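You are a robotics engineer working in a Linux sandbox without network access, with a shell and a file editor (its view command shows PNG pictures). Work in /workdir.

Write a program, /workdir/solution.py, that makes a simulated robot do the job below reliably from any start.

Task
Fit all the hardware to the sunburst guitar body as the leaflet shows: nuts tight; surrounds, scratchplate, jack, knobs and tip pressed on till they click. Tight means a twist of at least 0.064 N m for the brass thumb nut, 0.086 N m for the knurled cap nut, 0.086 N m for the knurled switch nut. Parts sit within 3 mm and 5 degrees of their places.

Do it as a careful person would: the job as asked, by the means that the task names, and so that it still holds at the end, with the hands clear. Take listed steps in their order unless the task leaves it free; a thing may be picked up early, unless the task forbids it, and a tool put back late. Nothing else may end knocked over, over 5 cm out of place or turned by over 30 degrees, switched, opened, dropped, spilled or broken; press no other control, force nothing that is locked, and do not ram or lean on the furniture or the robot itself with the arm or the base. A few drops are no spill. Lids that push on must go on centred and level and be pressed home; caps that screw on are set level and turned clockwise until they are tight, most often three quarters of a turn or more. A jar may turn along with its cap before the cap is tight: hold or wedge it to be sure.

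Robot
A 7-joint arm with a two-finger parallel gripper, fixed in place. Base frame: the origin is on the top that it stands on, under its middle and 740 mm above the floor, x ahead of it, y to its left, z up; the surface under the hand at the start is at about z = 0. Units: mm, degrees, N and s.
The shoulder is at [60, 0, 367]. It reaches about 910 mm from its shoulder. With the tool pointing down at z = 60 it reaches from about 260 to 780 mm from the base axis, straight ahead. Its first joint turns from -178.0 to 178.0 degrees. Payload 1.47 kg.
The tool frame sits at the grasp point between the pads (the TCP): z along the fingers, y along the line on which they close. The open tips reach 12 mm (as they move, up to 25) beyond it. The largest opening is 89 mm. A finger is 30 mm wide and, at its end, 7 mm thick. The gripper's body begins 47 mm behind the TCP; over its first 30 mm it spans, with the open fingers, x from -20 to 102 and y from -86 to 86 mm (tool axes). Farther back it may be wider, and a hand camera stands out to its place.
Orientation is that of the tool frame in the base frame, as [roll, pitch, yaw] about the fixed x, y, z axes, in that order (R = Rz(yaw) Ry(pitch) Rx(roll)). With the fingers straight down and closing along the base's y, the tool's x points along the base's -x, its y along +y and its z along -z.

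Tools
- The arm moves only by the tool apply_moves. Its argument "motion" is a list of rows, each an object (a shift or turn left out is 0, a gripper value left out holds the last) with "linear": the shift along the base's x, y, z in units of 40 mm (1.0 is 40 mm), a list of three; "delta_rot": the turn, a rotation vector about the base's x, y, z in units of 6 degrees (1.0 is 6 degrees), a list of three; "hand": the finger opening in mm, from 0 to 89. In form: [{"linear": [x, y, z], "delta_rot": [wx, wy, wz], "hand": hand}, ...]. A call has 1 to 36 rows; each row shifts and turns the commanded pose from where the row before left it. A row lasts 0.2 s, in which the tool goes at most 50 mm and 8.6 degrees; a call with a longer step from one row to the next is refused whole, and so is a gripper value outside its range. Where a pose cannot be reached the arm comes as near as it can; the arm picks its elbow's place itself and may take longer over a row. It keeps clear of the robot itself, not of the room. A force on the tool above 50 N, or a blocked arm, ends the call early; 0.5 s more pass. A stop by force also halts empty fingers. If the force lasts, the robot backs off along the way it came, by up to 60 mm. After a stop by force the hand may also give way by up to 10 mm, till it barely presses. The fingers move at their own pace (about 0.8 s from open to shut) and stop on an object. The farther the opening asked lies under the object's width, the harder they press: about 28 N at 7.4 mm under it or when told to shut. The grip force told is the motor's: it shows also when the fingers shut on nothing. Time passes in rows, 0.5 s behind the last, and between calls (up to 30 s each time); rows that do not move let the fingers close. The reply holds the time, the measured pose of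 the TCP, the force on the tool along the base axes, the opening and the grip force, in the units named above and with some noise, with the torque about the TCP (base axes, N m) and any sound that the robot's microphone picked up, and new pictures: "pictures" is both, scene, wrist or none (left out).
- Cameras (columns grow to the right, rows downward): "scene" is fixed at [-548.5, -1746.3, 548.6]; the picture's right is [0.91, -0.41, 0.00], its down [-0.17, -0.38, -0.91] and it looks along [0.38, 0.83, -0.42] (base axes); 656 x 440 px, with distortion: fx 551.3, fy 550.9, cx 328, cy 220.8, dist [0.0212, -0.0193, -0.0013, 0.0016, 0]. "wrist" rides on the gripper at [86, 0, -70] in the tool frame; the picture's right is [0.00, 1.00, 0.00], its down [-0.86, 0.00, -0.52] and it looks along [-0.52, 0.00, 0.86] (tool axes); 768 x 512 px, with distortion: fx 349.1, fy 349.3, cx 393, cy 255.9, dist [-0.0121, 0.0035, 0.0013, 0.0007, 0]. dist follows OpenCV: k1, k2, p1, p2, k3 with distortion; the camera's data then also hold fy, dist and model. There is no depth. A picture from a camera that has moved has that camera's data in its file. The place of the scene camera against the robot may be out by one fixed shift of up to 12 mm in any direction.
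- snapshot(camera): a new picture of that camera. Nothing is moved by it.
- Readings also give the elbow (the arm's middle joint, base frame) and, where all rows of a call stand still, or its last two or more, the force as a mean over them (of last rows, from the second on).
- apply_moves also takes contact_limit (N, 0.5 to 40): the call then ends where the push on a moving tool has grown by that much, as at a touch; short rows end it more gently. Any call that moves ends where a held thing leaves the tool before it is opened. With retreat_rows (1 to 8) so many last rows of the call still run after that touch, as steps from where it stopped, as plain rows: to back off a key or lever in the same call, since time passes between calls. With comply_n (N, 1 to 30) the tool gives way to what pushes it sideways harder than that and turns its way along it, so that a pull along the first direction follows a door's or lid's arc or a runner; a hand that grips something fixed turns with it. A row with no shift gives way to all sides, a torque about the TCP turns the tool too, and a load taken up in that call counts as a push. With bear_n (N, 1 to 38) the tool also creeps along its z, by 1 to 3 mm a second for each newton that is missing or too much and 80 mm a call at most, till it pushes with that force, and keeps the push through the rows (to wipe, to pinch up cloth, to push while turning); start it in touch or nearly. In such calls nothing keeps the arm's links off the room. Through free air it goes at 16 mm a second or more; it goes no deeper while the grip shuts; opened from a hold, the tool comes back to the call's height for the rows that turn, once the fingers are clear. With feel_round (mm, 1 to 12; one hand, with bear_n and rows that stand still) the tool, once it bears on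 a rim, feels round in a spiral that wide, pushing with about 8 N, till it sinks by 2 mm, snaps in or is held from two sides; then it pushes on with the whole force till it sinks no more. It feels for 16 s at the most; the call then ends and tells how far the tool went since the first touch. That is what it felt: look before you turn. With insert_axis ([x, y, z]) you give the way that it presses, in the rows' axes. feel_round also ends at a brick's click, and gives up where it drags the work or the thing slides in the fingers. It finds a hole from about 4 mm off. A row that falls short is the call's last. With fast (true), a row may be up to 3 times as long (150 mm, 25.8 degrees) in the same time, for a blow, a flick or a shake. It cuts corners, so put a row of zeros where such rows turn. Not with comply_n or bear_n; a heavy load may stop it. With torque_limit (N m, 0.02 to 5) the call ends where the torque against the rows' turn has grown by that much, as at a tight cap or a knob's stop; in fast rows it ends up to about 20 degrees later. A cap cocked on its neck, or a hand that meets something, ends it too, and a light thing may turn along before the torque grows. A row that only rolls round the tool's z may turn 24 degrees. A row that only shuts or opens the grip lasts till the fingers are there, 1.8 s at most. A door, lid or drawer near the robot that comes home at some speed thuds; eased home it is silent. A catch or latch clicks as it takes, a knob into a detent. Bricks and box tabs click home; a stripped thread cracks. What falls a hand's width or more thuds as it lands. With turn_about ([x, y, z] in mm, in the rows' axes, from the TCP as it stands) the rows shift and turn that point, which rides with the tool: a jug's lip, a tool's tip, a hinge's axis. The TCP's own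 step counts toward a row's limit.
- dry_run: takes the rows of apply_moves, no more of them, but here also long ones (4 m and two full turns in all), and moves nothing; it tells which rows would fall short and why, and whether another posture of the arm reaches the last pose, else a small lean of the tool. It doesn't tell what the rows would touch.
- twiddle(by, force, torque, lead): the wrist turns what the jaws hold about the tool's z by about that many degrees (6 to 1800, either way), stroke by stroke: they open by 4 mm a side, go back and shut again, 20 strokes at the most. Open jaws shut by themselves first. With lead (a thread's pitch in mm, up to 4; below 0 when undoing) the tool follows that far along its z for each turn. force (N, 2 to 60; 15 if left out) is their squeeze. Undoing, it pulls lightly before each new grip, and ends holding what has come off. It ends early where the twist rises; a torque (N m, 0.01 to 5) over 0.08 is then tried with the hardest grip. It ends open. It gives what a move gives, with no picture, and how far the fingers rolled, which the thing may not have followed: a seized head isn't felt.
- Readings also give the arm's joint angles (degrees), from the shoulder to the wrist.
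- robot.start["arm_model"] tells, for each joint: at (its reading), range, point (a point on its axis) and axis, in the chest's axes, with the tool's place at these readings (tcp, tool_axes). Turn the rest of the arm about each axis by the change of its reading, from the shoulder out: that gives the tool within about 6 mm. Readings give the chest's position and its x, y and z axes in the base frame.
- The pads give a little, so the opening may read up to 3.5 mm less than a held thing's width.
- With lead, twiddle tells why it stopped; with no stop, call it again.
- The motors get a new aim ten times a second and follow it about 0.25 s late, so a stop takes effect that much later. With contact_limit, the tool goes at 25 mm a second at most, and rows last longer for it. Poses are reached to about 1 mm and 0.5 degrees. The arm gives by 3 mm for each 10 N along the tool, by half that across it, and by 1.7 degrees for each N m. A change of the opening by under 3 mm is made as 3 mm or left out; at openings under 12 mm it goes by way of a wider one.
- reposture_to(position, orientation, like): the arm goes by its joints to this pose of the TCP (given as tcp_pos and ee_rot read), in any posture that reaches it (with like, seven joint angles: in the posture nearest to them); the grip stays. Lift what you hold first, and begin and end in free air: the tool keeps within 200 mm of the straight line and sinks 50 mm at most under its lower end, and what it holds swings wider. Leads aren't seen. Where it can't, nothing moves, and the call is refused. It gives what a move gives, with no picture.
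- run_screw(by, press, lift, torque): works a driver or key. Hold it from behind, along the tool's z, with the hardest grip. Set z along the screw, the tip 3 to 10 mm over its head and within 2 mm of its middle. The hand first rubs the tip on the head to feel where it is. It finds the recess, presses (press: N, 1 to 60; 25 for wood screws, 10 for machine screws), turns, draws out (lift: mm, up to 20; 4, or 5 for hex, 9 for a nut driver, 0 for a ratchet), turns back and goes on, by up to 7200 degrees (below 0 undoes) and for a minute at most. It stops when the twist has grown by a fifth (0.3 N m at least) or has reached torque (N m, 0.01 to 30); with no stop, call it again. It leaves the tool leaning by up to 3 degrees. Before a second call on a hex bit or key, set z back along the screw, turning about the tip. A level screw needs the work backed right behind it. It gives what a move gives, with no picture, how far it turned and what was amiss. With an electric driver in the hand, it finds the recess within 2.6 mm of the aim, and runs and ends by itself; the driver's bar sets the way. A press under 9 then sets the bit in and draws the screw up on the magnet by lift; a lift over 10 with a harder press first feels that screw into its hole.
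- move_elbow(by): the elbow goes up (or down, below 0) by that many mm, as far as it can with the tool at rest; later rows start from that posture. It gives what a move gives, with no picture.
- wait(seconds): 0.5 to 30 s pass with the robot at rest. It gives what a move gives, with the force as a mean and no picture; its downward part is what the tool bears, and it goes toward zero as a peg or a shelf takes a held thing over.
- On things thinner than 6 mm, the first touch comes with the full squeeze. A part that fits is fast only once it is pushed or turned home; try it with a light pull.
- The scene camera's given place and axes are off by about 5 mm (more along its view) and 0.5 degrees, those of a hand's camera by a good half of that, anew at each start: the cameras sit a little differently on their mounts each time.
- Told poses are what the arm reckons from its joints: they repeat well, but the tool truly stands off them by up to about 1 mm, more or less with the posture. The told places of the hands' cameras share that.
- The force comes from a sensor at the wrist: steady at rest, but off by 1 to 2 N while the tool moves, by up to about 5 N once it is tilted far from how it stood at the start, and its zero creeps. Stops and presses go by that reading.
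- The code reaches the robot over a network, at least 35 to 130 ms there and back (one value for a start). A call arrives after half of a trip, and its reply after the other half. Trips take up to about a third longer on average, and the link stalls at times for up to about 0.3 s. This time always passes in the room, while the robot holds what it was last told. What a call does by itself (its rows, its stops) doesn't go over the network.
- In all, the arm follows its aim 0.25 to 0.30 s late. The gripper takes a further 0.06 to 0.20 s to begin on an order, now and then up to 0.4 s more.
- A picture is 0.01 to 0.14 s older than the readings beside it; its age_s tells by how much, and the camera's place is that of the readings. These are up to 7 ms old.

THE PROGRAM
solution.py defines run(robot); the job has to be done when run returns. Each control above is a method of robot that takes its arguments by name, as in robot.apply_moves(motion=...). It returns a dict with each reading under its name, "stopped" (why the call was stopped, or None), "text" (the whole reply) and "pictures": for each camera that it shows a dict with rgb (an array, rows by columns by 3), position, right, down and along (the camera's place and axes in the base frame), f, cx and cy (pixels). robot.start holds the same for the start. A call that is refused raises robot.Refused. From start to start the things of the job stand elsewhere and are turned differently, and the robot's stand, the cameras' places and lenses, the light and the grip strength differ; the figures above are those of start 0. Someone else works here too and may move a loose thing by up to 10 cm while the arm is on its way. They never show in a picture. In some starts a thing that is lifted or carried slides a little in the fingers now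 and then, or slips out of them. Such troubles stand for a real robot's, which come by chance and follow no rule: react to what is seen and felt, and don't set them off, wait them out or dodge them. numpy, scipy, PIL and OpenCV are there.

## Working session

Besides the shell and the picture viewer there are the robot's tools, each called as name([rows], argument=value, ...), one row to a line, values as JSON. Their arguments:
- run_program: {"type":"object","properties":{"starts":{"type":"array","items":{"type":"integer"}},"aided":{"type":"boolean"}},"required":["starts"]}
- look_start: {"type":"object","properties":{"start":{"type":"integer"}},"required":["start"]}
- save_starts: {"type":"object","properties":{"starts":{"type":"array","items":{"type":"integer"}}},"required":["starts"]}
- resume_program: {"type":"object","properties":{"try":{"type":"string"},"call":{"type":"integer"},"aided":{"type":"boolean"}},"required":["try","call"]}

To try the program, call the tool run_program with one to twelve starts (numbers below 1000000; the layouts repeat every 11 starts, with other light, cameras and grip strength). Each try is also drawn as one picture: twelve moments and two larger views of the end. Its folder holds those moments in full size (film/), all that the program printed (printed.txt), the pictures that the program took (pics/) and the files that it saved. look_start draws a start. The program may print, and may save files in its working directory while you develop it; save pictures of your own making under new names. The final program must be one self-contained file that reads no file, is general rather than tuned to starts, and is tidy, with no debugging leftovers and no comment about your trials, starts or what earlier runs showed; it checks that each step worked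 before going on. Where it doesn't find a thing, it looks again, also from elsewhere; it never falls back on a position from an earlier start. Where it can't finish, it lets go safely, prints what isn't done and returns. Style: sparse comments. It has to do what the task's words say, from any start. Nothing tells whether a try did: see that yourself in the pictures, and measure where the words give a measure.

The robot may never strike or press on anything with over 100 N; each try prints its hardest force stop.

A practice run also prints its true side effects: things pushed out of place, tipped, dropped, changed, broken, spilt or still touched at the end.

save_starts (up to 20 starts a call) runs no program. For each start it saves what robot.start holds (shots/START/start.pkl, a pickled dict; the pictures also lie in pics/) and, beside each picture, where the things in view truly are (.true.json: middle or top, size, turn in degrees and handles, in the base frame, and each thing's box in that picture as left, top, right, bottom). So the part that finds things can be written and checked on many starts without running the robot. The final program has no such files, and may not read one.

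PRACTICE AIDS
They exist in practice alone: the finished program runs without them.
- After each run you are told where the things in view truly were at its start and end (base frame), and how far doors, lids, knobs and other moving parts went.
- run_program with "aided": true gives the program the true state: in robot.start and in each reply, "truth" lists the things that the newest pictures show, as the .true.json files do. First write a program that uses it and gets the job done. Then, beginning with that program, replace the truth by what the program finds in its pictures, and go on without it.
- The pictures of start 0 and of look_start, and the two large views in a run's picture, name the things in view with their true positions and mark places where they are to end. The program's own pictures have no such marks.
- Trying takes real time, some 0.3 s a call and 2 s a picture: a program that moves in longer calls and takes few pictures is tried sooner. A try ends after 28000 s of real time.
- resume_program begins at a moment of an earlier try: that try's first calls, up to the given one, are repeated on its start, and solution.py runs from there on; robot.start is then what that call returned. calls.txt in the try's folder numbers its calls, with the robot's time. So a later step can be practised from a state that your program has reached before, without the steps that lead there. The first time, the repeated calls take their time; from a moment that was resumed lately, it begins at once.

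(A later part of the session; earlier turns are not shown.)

run_program(starts=[35,36,37,38,39,41,42,43], aided=true)

```text
start 35: the program ran to its end; ended at 2864 s after 1063 calls; force stops 0; side effects: none; picture: runs/034_start35/film.png
truly, at the start (base frame, mm): guitar bridge middle [580.0, -50.0, 7.0], turned -49.0 degrees; guitar tailpiece middle [367.0, 14.0, 7.0], turned -90.0 degrees; nickel humbucker middle [183.0, 563.0, 13.0], turned -166.0 degrees; black humbucker middle [274.0, 681.0, 13.0], turned 120.0 degrees; blue block battery middle [496.0, 9.0, 9.0], turned 6.0 degrees; black switch washer middle [313.0, -154.0, 18.0], turned -90.0 degrees; brass thumb nut middle [207.0, -84.0, 13.0], turned -85.0 degrees; knurled cap nut middle [253.0, -87.0, 16.0], turned -106.0 degrees; brass thumb nut middle [199.0, -135.0, 13.0], turned -87.0 degrees; knurled cap nut middle [257.0, -127.0, 16.0], turned -97.0 degrees; cream scratchplate middle [470.0, -168.0, 7.0], turned 138.0 degrees; knurled switch nut middle [300.0, -68.0, 14.0], turned -94.0 degrees; amber switch tip middle [144.0, -127.0, 6.0], turned -165.0 degrees; gold volume knob middle [528.0, -62.0, 8.0], turned 23.0 degrees; gold volume knob middle [369.0, -241.0, 8.0], turned 86.0 degrees; black tone knob middle [489.0, -125.0, 8.0], turned 26.0 degrees
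truly, at the end (base frame, mm): guitar bridge middle [334.0, 312.0, 61.0], turned -90.0 degrees; guitar tailpiece middle [335.0, 358.0, 55.0], turned -90.0 degrees; nickel humbucker middle [334.0, 178.0, 42.0], turned 90.0 degrees; black humbucker middle [335.0, 268.0, 42.0], turned 91.0 degrees; black switch washer middle [413.0, 120.0, 46.0], turned -114.0 degrees; brass thumb nut middle [297.0, 312.0, 51.0], turned 134.0 degrees; knurled cap nut middle [293.0, 358.0, 67.0], turned 101.0 degrees; brass thumb nut middle [371.0, 312.0, 51.0], turned 115.0 degrees; knurled cap nut middle [375.0, 358.0, 67.0], turned 123.0 degrees; cream pickup surround middle [334.0, 268.0, 49.0], turned -89.0 degrees; cream pickup surround middle [335.0, 178.0, 49.0], turned 90.0 degrees; cream scratchplate middle [261.0, 187.0, 45.0], turned -90.0 degrees; knurled switch nut middle [413.0, 120.0, 51.0], turned -133.0 degrees; amber switch tip middle [413.0, 120.0, 68.0], turned 88.0 degrees; gold volume knob middle [246.0, 306.0, 56.0], turned 92.0 degrees; gold volume knob middle [254.0, 356.0, 56.0], turned 177.0 degrees
All the hardware is fitted.

start 36: the program ran to its end; ended at 2195 s after 805 calls; force stops 0; side effects: gb neck pickup on the floor; picture: runs/034_start36/film.png
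truly, at the start (base frame, mm): guitar bridge middle [230.0, -130.0, 7.0], turned 68.0 degrees; guitar tailpiece middle [320.0, 128.0, 7.0], turned -45.0 degrees; blue block battery middle [484.0, 258.0, 9.0], turned 116.0 degrees; black switch washer middle [401.0, -29.0, 18.0], turned -45.0 degrees; brass thumb nut middle [340.0, -89.0, 13.0], turned -41.0 degrees; knurled cap nut middle [354.0, -42.0, 16.0], turned -62.0 degrees; cream pickup surround middle [-264.0, 354.0, 4.0], turned 80.0 degrees; cream scratchplate middle [527.0, 75.0, 7.0], turned 167.0 degrees; knurled switch nut middle [327.0, 65.0, 14.0], turned -45.0 degrees; amber switch tip middle [471.0, 196.0, 6.0], turned 65.0 degrees; gold volume knob middle [481.0, 143.0, 8.0], turned -28.0 degrees; gold volume knob middle [239.0, -38.0, 21.0], turned 45.0 degrees; black tone knob middle [427.0, -68.0, 8.0], turned 138.0 degrees; black tone knob middle [351.0, 23.0, 18.0], turned -160.0 degrees; round jack cup middle [369.0, 103.0, 21.0], turned 17.0 degrees; guitar body leaflet middle [308.0, 464.0, 133.0], turned -45.0 degrees
truly, at the end (base frame, mm): guitar bridge middle [84.0, 314.0, 61.0], turned 135.0 degrees; guitar tailpiece middle [52.0, 346.0, 55.0], turned -45.0 degrees; black humbucker middle [116.0, 284.0, 42.0], turned -45.0 degrees; blue block battery middle [484.0, 258.0, 9.0], turned 116.0 degrees; brass thumb nut middle [58.0, 288.0, 51.0], turned 13.0 degrees; knurled cap nut middle [81.0, 375.0, 67.0], turned 121.0 degrees; brass thumb nut middle [111.0, 340.0, 51.0], turned -7.0 degrees; knurled cap nut middle [23.0, 317.0, 67.0], turned 84.0 degrees; cream pickup surround middle [-264.0, 354.0, 4.0], turned 80.0 degrees; cream scratchplate middle [527.0, 75.0, 7.0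], turned 167.0 degrees; knurled switch nut middle [327.0, 65.0, 14.0], turned -45.0 degrees; gold volume knob middle [481.0, 143.0, 8.0], turned -28.0 degrees; gold volume knob middle [239.0, -38.0, 21.0], turned 45.0 degrees; black tone knob middle [427.0, -68.0, 8.0], turned 138.0 degrees; black tone knob middle [351.0, 23.0, 18.0], turned -160.0 degrees; round jack cup middle [369.0, 103.0, 21.0], turned 17.0 degrees
Stopped: the fingers missed the nickel pickup.
Not fitted: nickel pickup, surround, surround, jack, battery, scratchplate, washer, switch nut, gold knob, gold knob, black knob, black knob, tip.

start 37: the program ran to its end; ended at 2998 s after 1172 calls; force stops 0; side effects: none; picture: runs/034_start37/film.png
truly, at the start (base frame, mm): guitar bridge middle [326.0, -164.0, 7.0], turned -136.0 degrees; guitar tailpiece middle [318.0, 125.0, 7.0], turned -42.0 degrees; nickel humbucker middle [36.0, 680.0, 13.0], turned -13.0 degrees; blue block battery middle [474.0, 257.0, 9.0], turned -136.0 degrees; black switch washer middle [413.0, -12.0, 15.0], turned -42.0 degrees; brass thumb nut middle [307.0, -60.0, 13.0], turned -22.0 degrees; knurled cap nut middle [378.0, 16.0, 16.0], turned -21.0 degrees; brass thumb nut middle [354.0, -82.0, 13.0], turned -53.0 degrees; knurled cap nut middle [339.0, -18.0, 16.0], turned -24.0 degrees; cream scratchplate middle [505.0, 156.0, 7.0], turned -155.0 degrees; knurled switch nut middle [366.0, 65.0, 14.0], turned -59.0 degrees; amber switch tip middle [498.0, 141.0, 19.0], turned 60.0 degrees; gold volume knob middle [512.0, 270.0, 8.0], turned -169.0 degrees; gold volume knob middle [450.0, -32.0, 8.0], turned -9.0 degrees; black tone knob middle [476.0, 116.0, 21.0], turned -101.0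 degrees; black tone knob middle [257.0, 62.0, 8.0], turned 142.0 degrees
truly, at the end (base frame, mm): guitar bridge middle [84.0, 316.0, 61.0], turned -43.0 degrees; guitar tailpiece middle [52.0, 348.0, 55.0], turned -43.0 degrees; nickel humbucker middle [182.0, 225.0, 42.0], turned -43.0 degrees; black humbucker middle [117.0, 287.0, 42.0], turned 137.0 degrees; black switch washer middle [278.0, 242.0, 46.0], turned 35.0 degrees; brass thumb nut middle [110.0, 343.0, 51.0], turned 41.0 degrees; knurled cap nut middle [24.0, 317.0, 67.0], turned 35.0 degrees; brass thumb nut middle [60.0, 289.0, 51.0], turned 20.0 degrees; knurled cap nut middle [80.0, 377.0, 67.0], turned 16.0 degrees; cream pickup surround middle [183.0, 224.0, 49.0], turned -43.0 degrees; cream pickup surround middle [117.0, 286.0, 49.0], turned 137.0 degrees; cream scratchplate middle [126.0, 176.0, 45.0], turned -43.0 degrees; knurled switch nut middle [279.0, 242.0, 51.0], turned 89.0 degrees; amber switch tip middle [279.0, 242.0, 68.0], turned -9.0 degrees; gold volume knob middle [-2.0, 287.0, 56.0], turned -91.0 degrees; gold volume knob middle [29.0, 247.0, 56.0], turned -124.0 degrees
All the hardware is fitted.

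start 38: the program ran to its end; ended at 3007 s after 1143 calls; force stops 1, the hardest at 50 N; side effects: none; picture: runs/034_start38/film.png
truly, at the start (base frame, mm): guitar bridge middle [269.0, 80.0, 7.0], turned 143.0 degrees; guitar tailpiece middle [550.0, 295.0, 7.0], turned 4.0 degrees; black humbucker middle [-275.0, 478.0, 13.0], turned 128.0 degrees; blue block battery middle [500.0, 242.0, 9.0], turned 133.0 degrees; black switch washer middle [458.0, 31.0, 15.0], turned -43.0 degrees; brass thumb nut middle [341.0, 52.0, 13.0], turned -46.0 degrees; knurled cap nut middle [348.0, 2.0, 19.0], turned -67.0 degrees; brass thumb nut middle [378.0, -61.0, 13.0], turned -47.0 degrees; knurled cap nut middle [400.0, -30.0, 23.0], turned -45.0 degrees; cream scratchplate middle [539.0, 107.0, 7.0], turned -48.0 degrees; knurled switch nut middle [417.0, 72.0, 14.0], turned -40.0 degrees; amber switch tip middle [493.0, 200.0, 6.0], turned -72.0 degrees; gold volume knob middle [305.0, -78.0, 8.0], turned -18.0 degrees; gold volume knob middle [367.0, 104.0, 18.0], turned -63.0 degrees; black tone knob middle [461.0, 113.0, 12.0], turned 133.0 degrees; black tone knob middle [291.0, -132.0, 8.0], turned 29.0 degrees
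truly, at the end (base frame, mm): guitar bridge middle [123.0, 354.0, 61.0], turned 139.0 degrees; guitar tailpiece middle [89.0, 383.0, 55.0], turned 139.0 degrees; nickel humbucker middle [224.0, 266.0, 42.0], turned 139.0 degrees; black humbucker middle [156.0, 325.0, 42.0], turned 139.0 degrees; black switch washer middle [319.0, 288.0, 46.0], turned 64.0 degrees; brass thumb nut middle [148.0, 382.0, 51.0], turned 9.0 degrees; knurled cap nut middle [62.0, 353.0, 67.0], turned -100.0 degrees; brass thumb nut middle [99.0, 326.0, 51.0], turned 24.0 degrees; knurled cap nut middle [115.0, 415.0, 67.0], turned 34.0 degrees; cream pickup surround middle [225.0, 266.0, 49.0], turned -41.0 degrees; cream pickup surround middle [157.0, 325.0, 49.0], turned 139.0 degrees; cream scratchplate middle [170.0, 216.0, 45.0], turned -41.0 degrees; knurled switch nut middle [320.0, 287.0, 51.0], turned 77.0 degrees; amber switch tip middle [320.0, 287.0, 68.0], turned -23.0 degrees; gold volume knob middle [71.0, 283.0, 56.0], turned 31.0 degrees; gold volume knob middle [38.0, 322.0, 56.0], turned -73.0 degrees
All the hardware is fitted.

start 39: the program ran to its end; ended at 1598 s after 747 calls; force stops 0; side effects: none; picture: runs/034_start39/film.png
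truly, at the start (base frame, mm): guitar bridge middle [241.0, 60.0, 7.0], turned -51.0 degrees; guitar tailpiece middle [441.0, 231.0, 7.0], turned 151.0 degrees; black humbucker middle [87.0, 680.0, 13.0], turned -90.0 degrees; blue block battery middle [498.0, 184.0, 9.0], turned -51.0 degrees; black switch washer middle [436.0, 6.0, 18.0], turned -45.0 degrees; brass thumb nut middle [300.0, -10.0, 13.0], turned -24.0 degrees; knurled cap nut middle [348.0, 1.0, 19.0], turned -61.0 degrees; brass thumb nut middle [402.0, 56.0, 17.0], turned -13.0 degrees; knurled cap nut middle [383.0, -15.0, 16.0], turned -43.0 degrees; cream pickup surround middle [-266.0, 507.0, 4.0], turned 99.0 degrees; cream scratchplate middle [607.0, 93.0, 7.0], turned 128.0 degrees; knurled switch nut middle [363.0, 80.0, 21.0], turned -45.0 degrees; gold volume knob middle [335.0, 115.0, 8.0], turned 147.0 degrees; gold volume knob middle [399.0, 117.0, 25.0], turned 40.0 degrees; black tone knob middle [555.0, 88.0, 8.0], turned -126.0 degrees; black tone knob middle [240.0, 85.0, 14.0], turned -152.0 degrees
truly, at the end (base frame, mm): guitar bridge middle [123.0, 351.0, 61.0], turned -45.0 degrees; guitar tailpiece middle [89.0, 383.0, 55.0], turned -45.0 degrees; black humbucker middle [87.0, 680.0, 13.0], turned -90.0 degrees; blue block battery middle [498.0, 184.0, 9.0], turned -51.0 degrees; black switch washer middle [436.0, 6.0, 18.0], turned -45.0 degrees; brass thumb nut middle [148.0, 377.0, 51.0], turned 69.0 degrees; knurled cap nut middle [364.0, -84.0, 16.0], turned -79.0 degrees; brass thumb nut middle [96.0, 325.0, 51.0], turned 90.0 degrees; cream pickup surround middle [-205.0, 341.0, 4.0], turned -155.0 degrees; cream pickup surround middle [-266.0, 507.0,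 4.0], turned 99.0 degrees; cream scratchplate middle [607.0, 93.0, 7.0], turned 128.0 degrees; knurled switch nut middle [363.0, 80.0, 21.0], turned -45.0 degrees; gold volume knob middle [335.0, 115.0, 8.0], turned 147.0 degrees; gold volume knob middle [399.0, 117.0, 25.0], turned 40.0 degrees; black tone knob middle [555.0, 88.0, 8.0], turned -126.0 degrees; black tone knob middle [240.0, 85.0, 14.0], turned -152.0 degrees
Stopped: the way is barred.
Not fitted: cap nut, black pickup, nickel pickup, surround, surround, jack, battery, scratchplate, washer, switch nut, gold knob, gold knob, black knob, black knob, tip.

start 41: the program ran to its end; ended at 3058 s after 1148 calls; force stops 0; side effects: none; picture: runs/034_start41/film.png
truly, at the start (base frame, mm): guitar bridge middle [310.0, 128.0, 7.0], turned 142.0 degrees; guitar tailpiece middle [375.0, 141.0, 7.0], turned 137.0 degrees; nickel humbucker middle [-4.0, 565.0, 13.0], turned -69.0 degrees; black humbucker middle [-74.0, 633.0, 13.0], turned 114.0 degrees; blue block battery middle [578.0, 331.0, 9.0], turned -144.0 degrees; black switch washer middle [436.0, 6.0, 18.0], turned -45.0 degrees; brass thumb nut middle [337.0, -40.0, 16.0], turned -37.0 degrees; knurled cap nut middle [363.0, 28.0, 16.0], turned -39.0 degrees; knurled cap nut middle [389.0, -20.0, 19.0], turned -50.0 degrees; cream pickup surround middle [-116.0, 434.0, 4.0], turned 152.0 degrees; cream pickup surround middle [-255.0, 446.0, 4.0], turned -30.0 degrees; cream scratchplate middle [559.0, 114.0, 7.0], turned 51.0 degrees; knurled switch nut middle [363.0, 80.0, 21.0], turned -45.0 degrees; amber switch tip middle [409.0, 83.0, 16.0], turned -65.0 degrees; gold volume knob middle [563.0, 181.0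, 8.0], turned -73.0 degrees; gold volume knob middle [462.0, -20.0, 8.0], turned -156.0 degrees
truly, at the end (base frame, mm): guitar bridge middle [120.0, 349.0, 61.0], turned 135.0 degrees; guitar tailpiece middle [88.0, 381.0, 54.0], turned 135.0 degrees; nickel humbucker middle [215.0, 255.0, 42.0], turned -45.0 degrees; black humbucker middle [152.0, 319.0, 42.0], turned 135.0 degrees; black switch washer middle [312.0, 268.0, 46.0], turned -21.0 degrees; brass thumb nut middle [94.0, 322.0, 51.0], turned -176.0 degrees; knurled cap nut middle [116.0, 410.0, 67.0], turned -62.0 degrees; brass thumb nut middle [146.0, 375.0, 51.0], turned 39.0 degrees; knurled cap nut middle [59.0, 351.0, 67.0], turned 161.0 degrees; cream pickup surround middle [216.0, 254.0, 49.0], turned 135.0 degrees; cream pickup surround middle [152.0, 317.0, 49.0], turned -45.0 degrees; cream scratchplate middle [158.0, 208.0, 45.0], turned -45.0 degrees; knurled switch nut middle [312.0, 269.0, 51.0], turned -23.0 degrees; amber switch tip middle [312.0, 269.0, 68.0], turned -49.0 degrees; gold volume knob middle [63.0, 281.0, 56.0], turned 1.0 degrees; gold volume knob middle [33.0, 322.0, 56.0], turned 21.0 degrees
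All the hardware is fitted.

start 42: the program ran to its end; ended at 3408 s after 1270 calls; force stops 2, the hardest at 50 N; side effects: sh black lead a was pushed out of place; sh black lead b was pushed out of place; sh black lead was pushed out of place; picture: runs/034_start42/film.png
truly, at the start (base frame, mm): guitar bridge middle [543.0, 265.0, 7.0], turned 151.0 degrees; guitar tailpiece middle [290.0, 110.0, 7.0], turned -45.0 degrees; blue block battery middle [406.0, 196.0, 9.0], turned 64.0 degrees; black switch washer middle [401.0, -29.0, 18.0], turned -45.0 degrees; brass thumb nut middle [333.0, -54.0, 13.0], turned -33.0 degrees; knurled cap nut middle [306.0, 15.0, 16.0], turned -35.0 degrees; brass thumb nut middle [297.0, -79.0, 16.0], turned -50.0 degrees; knurled cap nut middle [272.0, -23.0, 16.0], turned -42.0 degrees; cream scratchplate middle [484.0, 107.0, 7.0], turned -60.0 degrees; knurled switch nut middle [382.0, 35.0, 14.0], turned -32.0 degrees; amber switch tip middle [520.0, 80.0, 19.0], turned 90.0 degrees; gold volume knob middle [446.0, 128.0, 12.0], turned -92.0 degrees; gold volume knob middle [289.0, 66.0, 8.0], turned -159.0 degrees; black tone knob middle [351.0, -2.0, 21.0], turned -154.0 degrees; black tone knob middle [592.0, 247.0, 8.0], turned -98.0 degrees; round jack cup middle [268.0, -115.0, 11.0], turned 150.0 degrees
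truly, at the end (base frame, mm): guitar bridge middle [22.0, 377.0, 62.0], turned -45.0 degrees; guitar tailpiece middle [-11.0, 410.0, 54.0], turned -45.0 degrees; nickel humbucker middle [117.0, 282.0, 42.0], turned -45.0 degrees; black humbucker middle [54.0, 346.0, 42.0], turned -45.0 degrees; blue block battery middle [406.0, 196.0, 9.0], turned 65.0 degrees; black switch washer middle [401.0, -29.0, 18.0], turned -45.0 degrees; brass thumb nut middle [48.0, 403.0, 51.0], turned 110.0 degrees; knurled cap nut middle [-40.0, 380.0, 67.0], turned 9.0 degrees; brass thumb nut middle [-4.0, 351.0, 51.0], turned 56.0 degrees; knurled cap nut middle [18.0, 438.0, 67.0], turned 119.0 degrees; cream pickup surround middle [53.0, 346.0, 49.0], turned 135.0 degrees; cream pickup surround middle [121.0, 277.0, 54.0], turned 136.0 degrees; cream scratchplate middle [484.0, 107.0, 7.0], turned -60.0 degrees; knurled switch nut middle [382.0, 35.0, 14.0], turned -32.0 degrees; gold volume knob middle [458.0, 282.0, 12.0], turned -135.0 degrees; gold volume knob middle [289.0, 66.0, 8.0], turned -159.0 degrees
Stopped: the fingers have no room at the surround.
Stopped: the fingers have no room at the surround.
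Not fitted: surround, jack, battery, scratchplate, washer, switch nut, gold knob, gold knob, black knob, black knob, tip.

start 43: the program ran to its end; ended at 2975 s after 1106 calls; force stops 0; side effects: none; picture: runs/034_start43/film.png
truly, at the start (base frame, mm): guitar bridge middle [521.0, 278.0, 7.0], turned 3.0 degrees; guitar tailpiece middle [258.0, 133.0, 7.0], turned -39.0 degrees; nickel humbucker middle [-214.0, 531.0, 13.0], turned -42.0 degrees; black humbucker middle [-191.0, 232.0, 13.0], turned 64.0 degrees; blue block battery middle [342.0, 198.0, 9.0], turned 46.0 degrees; black switch washer middle [366.0, 6.0, 18.0], turned -45.0 degrees; cream pickup surround middle [6.0, 678.0, 4.0], turned -40.0 degrees; cream scratchplate middle [429.0, 158.0, 7.0], turned -48.0 degrees; knurled switch nut middle [334.0, 97.0, 14.0], turned -75.0 degrees; amber switch tip middle [394.0, 5.0, 19.0], turned 2.0 degrees; gold volume knob middle [230.0, 143.0, 12.0], turned 52.0 degrees; gold volume knob middle [486.0, 7.0, 8.0], turned -135.0 degrees; black tone knob middle [472.0, 72.0, 8.0], turned -90.0 degrees; black tone knob middle [439.0, 238.0, 8.0], turned -1.0 degrees; round jack cup middle [508.0, 103.0, 11.0], turned -119.0 degrees; grey stock carton middle [605.0, 166.0, 17.0], turned -47.0 degrees
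truly, at the end (base frame, mm): guitar bridge middle [48.0, 346.0, 61.0], turned 134.0 degrees; guitar tailpiece middle [16.0, 379.0, 55.0], turned -46.0 degrees; nickel humbucker middle [142.0, 251.0, 42.0], turned -46.0 degrees; black humbucker middle [79.0, 315.0, 42.0], turned -45.0 degrees; black switch washer middle [238.0, 264.0, 46.0], turned 22.0 degrees; brass thumb nut middle [75.0, 372.0, 51.0], turned -162.0 degrees; knurled cap nut middle [-13.0, 350.0, 67.0], turned 37.0 degrees; brass thumb nut middle [22.0, 320.0, 51.0], turned -174.0 degrees; knurled cap nut middle [45.0, 407.0, 67.0], turned 112.0 degrees; cream pickup surround middle [142.0, 250.0, 49.0], turned 134.0 degrees; cream pickup surround middle [79.0, 314.0, 49.0], turned -45.0 degrees; cream scratchplate middle [83.0, 205.0, 45.0], turned -46.0 degrees; knurled switch nut middle [238.0, 263.0, 51.0], turned 53.0 degrees; amber switch tip middle [238.0, 263.0, 68.0], turned 60.0 degrees; gold volume knob middle [-10.0, 280.0, 56.0], turned -122.0 degrees; gold volume knob middle [-40.0, 321.0, 56.0], turned -91.0 degrees
All the hardware is fitted.
```

```bash
cd /workdir; cat dev/sh.sh; for s in 35 36 37 38 39 41 42 43; do echo "=== $s"; grep -n '!!\|Traceback\|Error' runs/034_start$s/out.txt | cut -c1-150 | head -30; grep '^CK' runs/034_start$s/out.txt | tail -1; done
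```

```text
show(){ awk -v a="$2" -v b="$3" '$0~a{f=1} f{print} f&&$0~b{exit}' runs/$1/raw.txt | sed "s/'contact_limit': /cl/; s/np.float64//; s/ apply / /; s/\[ */[/g; s/  */ /g" | cut -c1-${4:-200}; }
summ(){ for s in "${@:2}"; do echo "--- $s"; grep '!!\|GONE\|^CK\|real time\|Error' runs/$1_start$s/out.txt | cut -c1-150 | awk '/^CK/{last=$0; next} {if(last){print last; last=""} print}' | head -${N:-16}; done; }
=== 35
44:  !! insert t863 v72: the bridge does not go onto its seat
58:  !! aim t966 v86: the cap nut has turned in the fingers
106:  !! insert t1731 v128: the part has left the fingers
CK n=20 t=2858.0 call=1062 real=3840 cpu=205
=== 36
14:  !! take t425 v42: the fingers missed the thumb nut
73:  !! leave t1428 v97: the part has left the fingers
84:  !! lay t1594 v114: the part has left the fingers
94:  !! take t1938 v171: the fingers missed the nickel pickup
98:  !! take t1989 v177: the fingers missed the nickel pickup
102:  !! take t2046 v183: the fingers missed the nickel pickup
106:  !! take t2102 v189: the fingers missed the nickel pickup
110:  !! take t2158 v195: the fingers missed the nickel pickup
CK n=7 t=1384.7 call=440 real=1698 cpu=65
=== 37
72:  !! drag t1389 v94: the guitar did not slide
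118:  !! lay t1808 v137: the way is barred
119:  !! lay t1808 v137: the way is barred
120:  !! lay t1808 v137: the way is barred
141:  !! lay t2028 v162: the way is barred
CK n=20 t=2963.2 call=1155 real=3939 cpu=204
=== 38
50:  !! lay t1052 v72: the way is barred
51:  !! lay t1052 v72: the way is barred
52:  !! lay t1052 v72: the way is barred
53:  !! lay t1052 v72: the way is barred
111:  !! drag t1806 v145: the guitar did not slide
115:  !! drag t1857 v150: the guitar did not slide
142:  !! take t2111 v177: the fingers missed the washer
CK n=20 t=3000.7 call=1142 real=3918 cpu=234
=== 39
5:  !! take t186 v37: the thumb nut is no longer there
63:  !! lay t1243 v93: the way is barred
65:  !! lay t1268 v93: the way is barred
67:  !! lay t1290 v93: the way is barred
69:  !! lay t1308 v93: the way is barred
71:  !! lay t1338 v93: the way is barred
73:  !! lay t1354 v93: the way is barred
75:  !! lay t1360 v93: the way is barred
77:  !! lay t1383 v93: the way is barred
79:  !! lay t1415 v93: the way is barred
81:  !! lay t1444 v93: the way is barred
83:  !! lay t1480 v93: the way is barred
85:  !! lay t1500 v93: the way is barred
87:  !! lay t1521 v93: the way is barred
89:  !! lay t1545 v93: the way is barred
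CK n=5 t=1187.5 call=374 real=1418 cpu=77
=== 41
71:  !! leave t1447 v96: the black pickup is stuck
113:  !! insert t1776 v140: the surround does not go onto its seat
CK n=20 t=3051.7 call=1147 real=3991 cpu=201
=== 42
18:  !! insert t476 v46: the part has left the fingers
41:  !! insert t832 v70: the part has left the fingers
49:  !! leave t948 v84: the part has left the fingers
57:  !! leave t1051 v98: the part has left the fingers
68:  !! mount t1194 v115: the fingers have no room at the bridge
81:  !! mount t1363 v132: the fingers have no room at the bridge
95:  !! insert t1504 v148: the bridge does not go onto its seat
154:  !! insert t2407 v203: the nickel pickup does not go onto its seat
166:  !! insert t2533 v215: the nickel pickup does not go onto its seat
197:  !! insert t2770 v243: the surround does not go onto its seat
209:  !! insert t2863 v255: the surround does not go onto its seat
221:  !! insert t2953 v267: the surround does not go onto its seat
231:  !! leave t3036 v277: the part has left the fingers
235:  !! drag t3064 v283: the fingers have no room at the surround
238:  !! drag t3103 v285: the fingers have no room at the surround
241:  !! drag t3142 v287: the fingers have no room at the surround
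242:  !! drag t3142 v287: the fingers have no room at the surround
244:  !! drag t3180 v289: the fingers have no room at the surround
246:  !! drag t3219 v291: the fingers have no room at the surround
248:  !! drag t3258 v293: the fingers have no room at the surround
250:  !! drag t3297 v295: the fingers have no room at the surround
252:  !! drag t3336 v297: the fingers have no room at the surround
254:  !! drag t3375 v299: the fingers have no room at the surround
CK n=9 t=2697.1 call=1048 real=3382 cpu=163
=== 43
76:  !! drag t1537 v94: the guitar did not slide
97:  !! drag t1705 v113: the guitar did not slide
CK n=20 t=2969.3 call=1105 real=3549 cpu=180
```

```bash
cd /workdir; . dev/sh.sh; sed -n 57,70p runs/034_start39/out.txt | cut -c1-170; show 034_start39 't122[0-9]' 't1290' 230 | head -50
```

```text
  gap v89 -0.5 [true-est [1.1 0.7 0.1] t0]
CK n=5 t=1187.5 call=374 real=1418 cpu=77
== cap nut
  inspect v92 cap nut  [363.4 -86.6  19. ] t24 s0.53 [true-est [1. 0. 0.] t26]
  take cap nut lean 14>-10 roll 26 bite 6.7 w18.1 miss [0.2 0.  0.4]
  untwist [  17.5   21.3  -23.6   92.3 -171.1  -68.4  172. ]
  !! lay t1243 v93: the way is barred
  untwist [  23.2   22.4  -31.6   92.4 -167.6  -68.7  169.1]
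  !! lay t1268 v93: the way is barred
  untwist [  28.    23.8  -38.9   92.5 -164.3  -69.2  166.2]
  !! lay t1290 v93: the way is barred
  untwist [  32.7   25.3  -45.8   93.2 -160.9  -69.6  163.2]
  !! lay t1308 v93: the way is barred
  untwist [  36.6   27.4  -52.5   93.4 -157.   -70.8  159.2]
407 t1228 36 [0. 0. 179.4] {cl15} -> [361.4 -93. 230. ] [180. -13.5 26.3] F [-0.2 0.5 -0.1] Mz -0.01 w 18.1 [6 -14 -13 139 -174 -44 143]
408 t1236 36 [132.2 -0.4 44.8] {cl15} -> [455.1 -0. 275.3] [-179.9 -13.5 26.3] F [0.1 0.3 -0.1] Mz 0.0 w 18.1 [-1 9 -4 106 -170 -54 143]
409 t1238 5 [4.9 -0. 0. ] {cl15} -> [458.2 3.5 275.4] [179.9 0.1 0. ] F [0.1 0.6 0. ] Mz 0.01 w 18.1 [18 21 -24 92 -171 -68 172]
## untwist [17.5 21.3 -23.6 92.3 -171.1 -68.4 172. ]
410 reposture_to REFUSED it found no way there; nothing moved
411 t1239 repos 0 -> [518. -27.3 315.8] [179.9 0. -0.1] F [0.2 0.4 -0.3] Mz 0.0 w 18.1 [9 26 -26 79 -169 -77 163]
412 reposture_to REFUSED it found no way there; nothing moved
413 t1241 repos 0 -> [578.2 -58.1 355.8] [179.8 0.1 0.1] F [0.4 0.5 -0.3] Mz 0.01 w 18.1 [-3 37 -28 56 -164 -90 155]
414 reposture_to REFUSED it found no way there; nothing moved
415 reposture_to REFUSED it found no way there; nothing moved
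416 reposture_to REFUSED it found no way there; nothing moved
417 t1243 repos 0 -> [502.5 -100.2 258.2] [179.9 0. 0.1] F [0.1 0.5 -0.4] Mz 0.01 w 18.1 [9 17 -30 102 -171 -64 155]
418 reposture_to REFUSED it found no way there; nothing moved
## !! lay t1243 v93: the way is barred
419 reposture_to REFUSED it found no way there; nothing moved
420 t1245 repos 0 -> [562.1 -130. 298.3] [179.8 0.1 0.1] F [-0.1 0.1 -0.6] Mz 0.0 w 18.1 [0 25 -32 86 -167 -74 146]
421 reposture_to REFUSED it found no way there; nothing moved
422 t1246 repos 0 -> [561.9 -130. 368.3] [179.8 0.1 0.1] F [-0.3 0.4 -0.2] Mz 0.0 w 18.1 [-1 25 -34 74 -166 -85 146]
423 reposture_to REFUSED it found no way there; nothing moved
424 reposture_to REFUSED it found no way there; nothing moved
425 t1249 repos 0 -> [518.7 -147. 246.6] [179.8 0.1 0.1] F [-0.2 0.3 -0.1] Mz 0.01 w 18.1 [6 17 -35 104 -169 -62 146]
426 reposture_to REFUSED it found no way there; nothing moved
427 t1250 repos 0 -> [578.4 -177.3 287.1] [179.8 0.2 0.1] F [-0.5 0.5 -0.2] Mz 0.01 w 18.1 [-4 26 -37 87 -164 -72 137]
428 reposture_to REFUSED it found no way there; nothing moved
429 t1252 repos 0 -> [519.2 -147.2 246.6] [179.7 0.2 0.1] F [0. 0.3 -0.5] Mz 0.01 w 18.1 [8 18 -37 104 -168 -62 146]
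430 t1253 repos 0 -> [562.1 -130.1 369. ] [179.6 0.1 0.1] F [-0.1 0.2 -0.4] Mz 0.0 w 18.1 [2 26 -39 74 -164 -86 144]
431 t1254 repos 0 -> [562.1 -130.5 298.1] [179.6 0.1 0.2] F [0. 0.4 -0.3] Mz 0.01 w 18.1 [2 25 -35 86 -166 -74 145]
432 t1256 repos 0 -> [502.1 -100. 258.3] [180. 0. 0.3] F [0. 0.3 -0.3] Mz 0.0 w 18.1 [9 17 -30 102 -171 -64 155]
433 t1257 repos 0 -> [578.1 -58. 355.7] [179.9 0.2 0.1] F [-0.4 0.2 -0.7] Mz 0.0 w 18.1 [-1 37 -31 57 -162 -90 153]
434 t1258 repos 0 -> [518. -27.2 315.7] [179.8 0.1 -0.4] F [-0.2 -0.3 0.2] Mz 0.0 w 18.1 [13 27 -32 79 -166 -78 161]
435 t1260 repos 0 -> [458.4 3. 275.2] [179.9 -0.1 -0.1] F [-0.2 0.2 0.3] Mz 0.01 w 18.1 [20 22 -27 93 -170 -68 171]
436 t1261 3 [0.8 -0. -0.2] {cl15} -> [459. 3.8 275.3] [180. 0. -0.2] F [-0.1 0.1 -0.2] Mz 0.0 w 18.1 [23 22 -32 92 -168 -69 169]
## untwist [23.2 22.4 -31.6 92.4 -167.6 -68.7 169.1]
437 reposture_to REFUSED it found no way there; nothing moved
438 t1262 repos 0 -> [518.9 -26.4 315.5] [180. 0. -0.1] F [-0.4 0.5 -0.7] Mz 0.01 w 18.1 [13 28 -34 79 -165 -78 160]
439 reposture_to REFUSED it found no way there; nothing moved
440 t1264 repos 0 -> [578.4 -56.3 355.7] [179.9 0.1 -0.1] F [-0.2 0.1 -0.4] Mz 0.01 w 18.1 [0 38 -34 56 -160 -91 152]
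441 reposture_to REFUSED it found no way there; nothing moved
442 reposture_to REFUSED it found no way there; nothing moved
443 t1267 repos 0 -> [502.6 -99. 258.6] [179.7 -0.2 -0.1] F [-0.3 0.1 -0.5] Mz 0.01 w 18.1 [15 18 -38 102 -168 -64 153]
444 reposture_to REFUSED it found no way there; nothing moved
445 t1268 repos 0 -> [562.6 -129.5 299.2] [179.8 -0.1 -0.2] F [0.2 0.1 -0.3] Mz 0.01 w 18.1 [4 26 -39 86 -163 -74 143]
446 reposture_to REFUSED it found no way there; nothing moved
## !! lay t1268 v93: the way is barred
447 reposture_to REFUSED it found no way there; nothing moved
448 reposture_to REFUSED it found no way there; nothing moved
449 t1270 repos 0 -> [477. -163.8 206.6] [180. -0.3 -0.2] F [-0.7 0.1 -0.3] Mz 0.01 w 18.1 [14 12 -42 119 -170 -52 147]
450 reposture_to REFUSED it found no way there; nothing moved
451 t1272 repos 0 -> [537.5 -194.1 246.8] [179.9 -0.2 -0.1] F [0. 0.2 -0.1] Mz 0.0 w 18.1 [4 19 -43 104 -165 -62 136]
452 reposture_to REFUSED it found no way there; nothing moved
```

```bash
cd /workdir; . dev/sh.sh; sed -n 46,57p runs/034_start38/out.txt | cut -c1-170; show 034_start38 't104[0-9]' 't106' 230 | head -30; echo; sed -n 114,124p runs/034_start37/out.txt | cut -c1-170;  show 034_start37 't180[0-9]' 't182' 230 | head -30
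```

```text
CK n=5 t=1022.6 call=305 real=1340 cpu=79
== cap nut
  inspect v71 cap nut  [359.2 -89.1  19.3] t28 s0.48 [true-est [ 2.3  1.  -0.3] t27]
  take cap nut lean 18>-10 roll 27 bite 6.7 w18.3 miss [ 0.6  0.  -0.8]
  !! lay t1052 v72: the way is barred
  !! lay t1052 v72: the way is barred
  !! lay t1052 v72: the way is barred
  !! lay t1052 v72: the way is barred
  lay [ 489.6 -249.4    7.5] t0
  spot_guitar [ 0.4  0.  45. ] 0.2
== cap nut
  inspect v77 cap nut  [ 489.4 -250.7    5.9] t0 s0.47 [true-est [2.8 0.8 0.1] t0]
314 t1041 1 26.8 -> [360. -91.9 46.1] [-180. -1.2 60.5] F [-0.3 0.4 0.2] Mz -0.01 w 27.2 [-13 2 13 166 3 11 -64]
315 t1043 repos 0 -> [356.4 -95.5 50.2] [180. -17.6 26.7] F [-0.1 0.2 -0.5] Mz -0.01 w 27.2 [10 10 -35 171 -61 -22 11]
316 t1044 1 {'pictures': 'wrist'} -> [355.9 -96.1 50.5] [180. -17.6 26.7] F [-0.2 0.1 -0.2] Mz -0.01 w 27.2 [10 10 -35 171 -61 -22 11]
317 t1046 10 [-0.9 -0.5 -46.3] {cl6.0} -> [356.3 -97.4 4.7] [179.9 -17.5 26.8] F [-0.2 0.3 -0.3] Mz -0.01 w 27.2 [14 29 -32 169 -45 -38 2]
318 t1048 5 [-0.3 0.7 -9.5] {cl4.0} -> [355.9 -97.5 -5.7] [179.9 -17.6 26.3] F [-0.4 0.4 -0.1] Mz -0.03 w 27.2 [14 33 -31 168 -43 -41 2]
319 t1050 1 9.8 -> [355.1 -97.7 -5.5] [179.9 -17.5 26.3] F [-0.2 0.4 0. ] Mz -0.02 w 18.3 [14 33 -31 168 -43 -41 2]
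320 t1052 12 [0. 0. 55.7] {cl8} -> [355.7 -97.8 49.7] [180. -17.6 26.2] F [-0.3 0.2 -0.5] Mz -0.02 w 18.3 [9 10 -34 172 -60 -22 9]
## take cap nut lean 18>-10 roll 27 bite 6.7 w18.3 miss [0.6 0. -0.8]
321 reposture_to REFUSED it found no way there; nothing moved
322 reposture_to REFUSED it found no way there; nothing moved
323 reposture_to REFUSED it found no way there; nothing moved
324 reposture_to REFUSED it found no way there; nothing moved
325 reposture_to REFUSED it found no way there; nothing moved
326 reposture_to REFUSED it found no way there; nothing moved
## !! lay t1052 v72: the way is barred
327 reposture_to REFUSED it found no way there; nothing moved
328 reposture_to REFUSED it found no way there; nothing moved
329 reposture_to REFUSED it found no way there; nothing moved
330 reposture_to REFUSED it found no way there; nothing moved
331 reposture_to REFUSED it found no way there; nothing moved
332 reposture_to REFUSED it found no way there; nothing moved
## !! lay t1052 v72: the way is barred
333 reposture_to REFUSED it found no way there; nothing moved
334 reposture_to REFUSED it found no way there; nothing moved
335 reposture_to REFUSED it found no way there; nothing moved
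336 reposture_to REFUSED it found no way there; nothing moved
337 reposture_to REFUSED it found no way there; nothing moved
338 reposture_to REFUSED it found no way there; nothing moved
## !! lay t1052 v72: the way is barred
339 reposture_to REFUSED it found no way there; nothing moved

  spot_guitar [-175.5   -5.5   45. ] 0.6
  drag -169 True dragged -174.3
  inspect v136 battery  [271.2 233.9   8.5] t0 s0.55 [true-est [ 1.  -1.8  0.5] t0]
  take battery lean 40>40 roll 25 bite 5.5 w26.0 miss [0.3 0.  0.2]
  !! lay t1808 v137: the way is barred
  !! lay t1808 v137: the way is barred
  !! lay t1808 v137: the way is barred
  lay [470.3 150.1   8.5] t0
  spot_guitar [-175.6   -5.9   45. ] 0.6
== battery
  inspect v142 battery  [469.2 152.1   8.5] t0 s0.42 [true-est [ 0.9 -2.1  0.5] t0]
637 t1800 22 [-0.2 -0.3 -106.4] {cl6.0} -> [452.2 209.4 -5.3] [-179.9 -39.9 55.7] F [1.1 0.8 -0.8] Mz 0.01 w 41.7 [29 49 -16 139 -42 -53 7]
638 t1801 5 [-0.8 0.5 -9.4] {cl4.0} -> [450.6 208.7 -14.8] [-179.8 -39.9 55.6] F [1.4 0.7 -0.5] Mz 0.04 w 41.7 [29 51 -15 139 -41 -54 6]
639 t1803 1 18.0 -> [450.7 208.9 -14.5] [-179.8 -39.9 55.6] F [1.4 0.7 -0.2] Mz 0.04 w 26.0 [29 51 -15 139 -41 -54 6]
640 t1808 23 [0. 0. 114.8] {cl8} -> [450.6 208.6 99.7] [-179.9 -39.9 55.6] F [1.1 0.9 -0.8] Mz 0.01 w 26.0 [25 25 -16 146 -58 -39 18]
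## take battery lean 40>40 roll 25 bite 5.5 w26.0 miss [0.3 0. 0.2]
641 reposture_to REFUSED it found no way there; nothing moved
642 reposture_to REFUSED it found no way there; nothing moved
643 reposture_to REFUSED it found no way there; nothing moved
644 reposture_to REFUSED it found no way there; nothing moved
645 reposture_to REFUSED it found no way there; nothing moved
646 reposture_to REFUSED it found no way there; nothing moved
## !! lay t1808 v137: the way is barred
647 reposture_to REFUSED it found no way there; nothing moved
648 reposture_to REFUSED it found no way there; nothing moved
649 reposture_to REFUSED it found no way there; nothing moved
650 reposture_to REFUSED it found no way there; nothing moved
651 reposture_to REFUSED it found no way there; nothing moved
652 reposture_to REFUSED it found no way there; nothing moved
## !! lay t1808 v137: the way is barred
653 reposture_to REFUSED it found no way there; nothing moved
654 reposture_to REFUSED it found no way there; nothing moved
655 reposture_to REFUSED it found no way there; nothing moved
656 reposture_to REFUSED it found no way there; nothing moved
657 reposture_to REFUSED it found no way there; nothing moved
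658 reposture_to REFUSED it found no way there; nothing moved
## !! lay t1808 v137: the way is barred
659 t1814 repos 0 -> [650.1 122.8 40.1] [179.9 -40.1 52. ] F [1.3 0.8 -1.1] Mz 0.03 w 26.0 [-7 45 -16 122 -85 -48 23]
660 t1816 10 [0. 0.3 -45.9] {cl5} -> [649.7 123.1 -6.2] [-180. -40.1 51.5] F [0.9 0.7 -1. ] Mz 0.01 w 26.0 [-8 53 -14 120 -78 -48 15]
661 t1818 6 [0.1 -0.1 -11.6] {cl3} -> [650.3 123.2 -14.8] [-179.9 -40. 52. ] F [1.2 0.6 -0.3] Mz 0.02 w 26.0 stopped in row 6: CONTACT [-8 54 -13 119 -78 -48 15]
662 t1820 1 44.0 -> [650.2 123.1 -14.8] [-179.9 -40. 52. ] F [1.2 0.8 -0.5] Mz 0.01 w 44.0 [-8 54 -13 119 -78 -48 15]
```

```bash
cd /workdir; ls runs/034_start38; sed -n 318,345p runs/034_start38/calls.txt | cut -c1-260; grep -c REFUSED runs/034_*/raw.txt; grep -h REFUSED runs/03*/raw.txt | cut -d' ' -f2- | sort | uniq -c; sed -n 395,407p runs/034_start39/raw.txt | head -0; . dev/sh.sh; show 034_start39 't119[0-9]' 't1228' 230 | head -50
```

```text
calls.txt
ck.pkl
film
film.png
log.pkl
out.txt
pics
printed.txt
raw.txt
solution.py
318 1048.2 s apply_moves
319 1049.5 s apply_moves
320 1052.5 s apply_moves
321 1061.6 s reposture_to
322 1062.7 s reposture_to
323 1065.4 s apply_moves
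324 1067.4 s apply_moves
325 1068.7 s apply_moves
326 1071.5 s apply_moves
327 1073.0 s apply_moves
328 1077.0 s reposture_to
329 1077.8 s apply_moves
330 1081.0 s reposture_to
331 1082.0 s apply_moves
332 1086.2 s apply_moves
333 1089.4 s reposture_to
334 1090.3 s apply_moves
335 1092.5 s reposture_to
336 1093.3 s apply_moves
337 1095.5 s reposture_to
338 1096.4 s apply_moves
339 1099.7 s apply_moves
340 1101.7 s reposture_to
341 1102.6 s apply_moves
342 1105.3 s apply_moves
343 1107.0 s apply_moves
344 1108.3 s apply_moves
345 1111.3 s apply_moves
runs/034_start35/raw.txt:6
runs/034_start36/raw.txt:9
runs/034_start37/raw.txt:40
runs/034_start38/raw.txt:25
runs/034_start39/raw.txt:159
runs/034_start41/raw.txt:1
runs/034_start42/raw.txt:3
runs/034_start43/raw.txt:37
   3710 reposture_to REFUSED it found no way there; nothing moved
376 t1192 repos 0 -> [420.7 -117.5 85.2] [179.9 -1. -59.8] F [0.3 0.8 -0.2] Mz 0.01 w 88.7 [-9 -4 -2 162 -3 22 51]
377 t1193 repos 0 -> [360.3 -86.9 45.5] [179.8 -1.2 -59.4] F [0.3 0.6 -0.1] Mz 0.01 w 88.7 [-4 2 4 166 -7 11 66]
378 t1194 1 {'pictures': 'wrist'} -> [360.4 -87. 45.5] [179.8 -1.1 -59.5] F [0.3 0.6 0. ] Mz 0.01 w 88.7 [-4 3 4 166 -6 11 66]
379 t1196 repos 0 -> [361. -89.5 44.7] [179.8 -1. 0.3] F [0.2 0.4 -0.3] Mz 0.0 w 88.7 [-9 2 9 167 -3 10 2]
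380 t1197 1 {'pictures': 'wrist'} -> [361. -89.5 44.7] [179.8 -1. 0.2] F [0.2 0.4 -0.2] Mz 0.0 w 88.7 [-9 2 9 167 -3 10 3]
381 t1200 repos 0 -> [362.8 -89.3 44.8] [179.9 -1.1 60.7] F [-0.2 0.5 -0.2] Mz 0.0 w 88.7 [-15 3 14 166 1 10 -62]
382 t1200 1 {'pictures': 'wrist'} -> [363.1 -89.2 45.2] [179.8 -1.1 60.6] F [-0.1 0.5 -0.3] Mz 0.0 w 88.7 [-15 3 14 166 1 10 -62]
## inspect v92 cap nut [363.4 -86.6 19. ] t24 s0.53 [true-est [1. 0. 0.] t26]
383 t1205 1 26.8 -> [363. -89.3 45.1] [179.8 -1.1 60.5] F [-0.1 0.5 -0.4] Mz 0.0 w 26.8 [-15 3 14 166 1 10 -62]
384 t1208 repos 0 -> [361.2 -92.6 50.1] [179.9 -13.8 26. ] F [0.2 0. 0.1] Mz -0.01 w 26.8 [6 9 -30 164 -83 -15 34]
385 t1209 1 {'pictures': 'wrist'} -> [361.4 -92.4 50. ] [179.9 -13.8 26. ] F [0. 0.2 0.1] Mz 0.01 w 26.8 [6 10 -30 164 -83 -15 34]
386 t1211 10 [-0.2 -0.1 -45.8] {cl6.0} -> [361.2 -92.9 4.2] [-180. -13.7 26.1] F [0.1 0.7 0.1] Mz -0.02 w 26.8 [18 27 -35 166 -52 -31 11]
387 t1213 5 [0.2 0.1 -9. ] {cl4.0} -> [361.2 -92.9 -4.4] [-180. -13.7 26.1] F [0. 0.4 0. ] Mz -0.01 w 26.8 [18 30 -35 166 -50 -33 10]
388 t1214 1 9.8 -> [361. -92.9 -4.4] [-179.9 -13.7 26.4] F [-0.1 0.4 -0.1] Mz 0.0 w 18.1 [18 30 -35 166 -50 -33 10]
389 t1217 11 [0. 0. 54.6] {cl8} -> [361.5 -92.9 50.8] [180. -13.6 26.3] F [0.5 0.5 0.3] Mz -0.01 w 18.1 [3 10 -28 163 -88 -15 39]
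## take cap nut lean 14>-10 roll 26 bite 6.7 w18.1 miss [0.2 0. 0.4]
390 reposture_to REFUSED it found no way there; nothing moved
391 reposture_to REFUSED it found no way there; nothing moved
392 reposture_to REFUSED it found no way there; nothing moved
393 reposture_to REFUSED it found no way there; nothing moved
394 reposture_to REFUSED it found no way there; nothing moved
395 reposture_to REFUSED it found no way there; nothing moved
396 reposture_to REFUSED it found no way there; nothing moved
397 reposture_to REFUSED it found no way there; nothing moved
398 reposture_to REFUSED it found no way there; nothing moved
399 reposture_to REFUSED it found no way there; nothing moved
400 reposture_to REFUSED it found no way there; nothing moved
401 reposture_to REFUSED it found no way there; nothing moved
402 reposture_to REFUSED it found no way there; nothing moved
403 reposture_to REFUSED it found no way there; nothing moved
404 reposture_to REFUSED it found no way there; nothing moved
405 reposture_to REFUSED it found no way there; nothing moved
406 reposture_to REFUSED it found no way there; nothing moved
407 t1228 36 [0. 0. 179.4] {cl15} -> [361.4 -93. 230. ] [180. -13.5 26.3] F [-0.2 0.5 -0.1] Mz -0.01 w 18.1 [6 -14 -13 139 -174 -44 143]
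```

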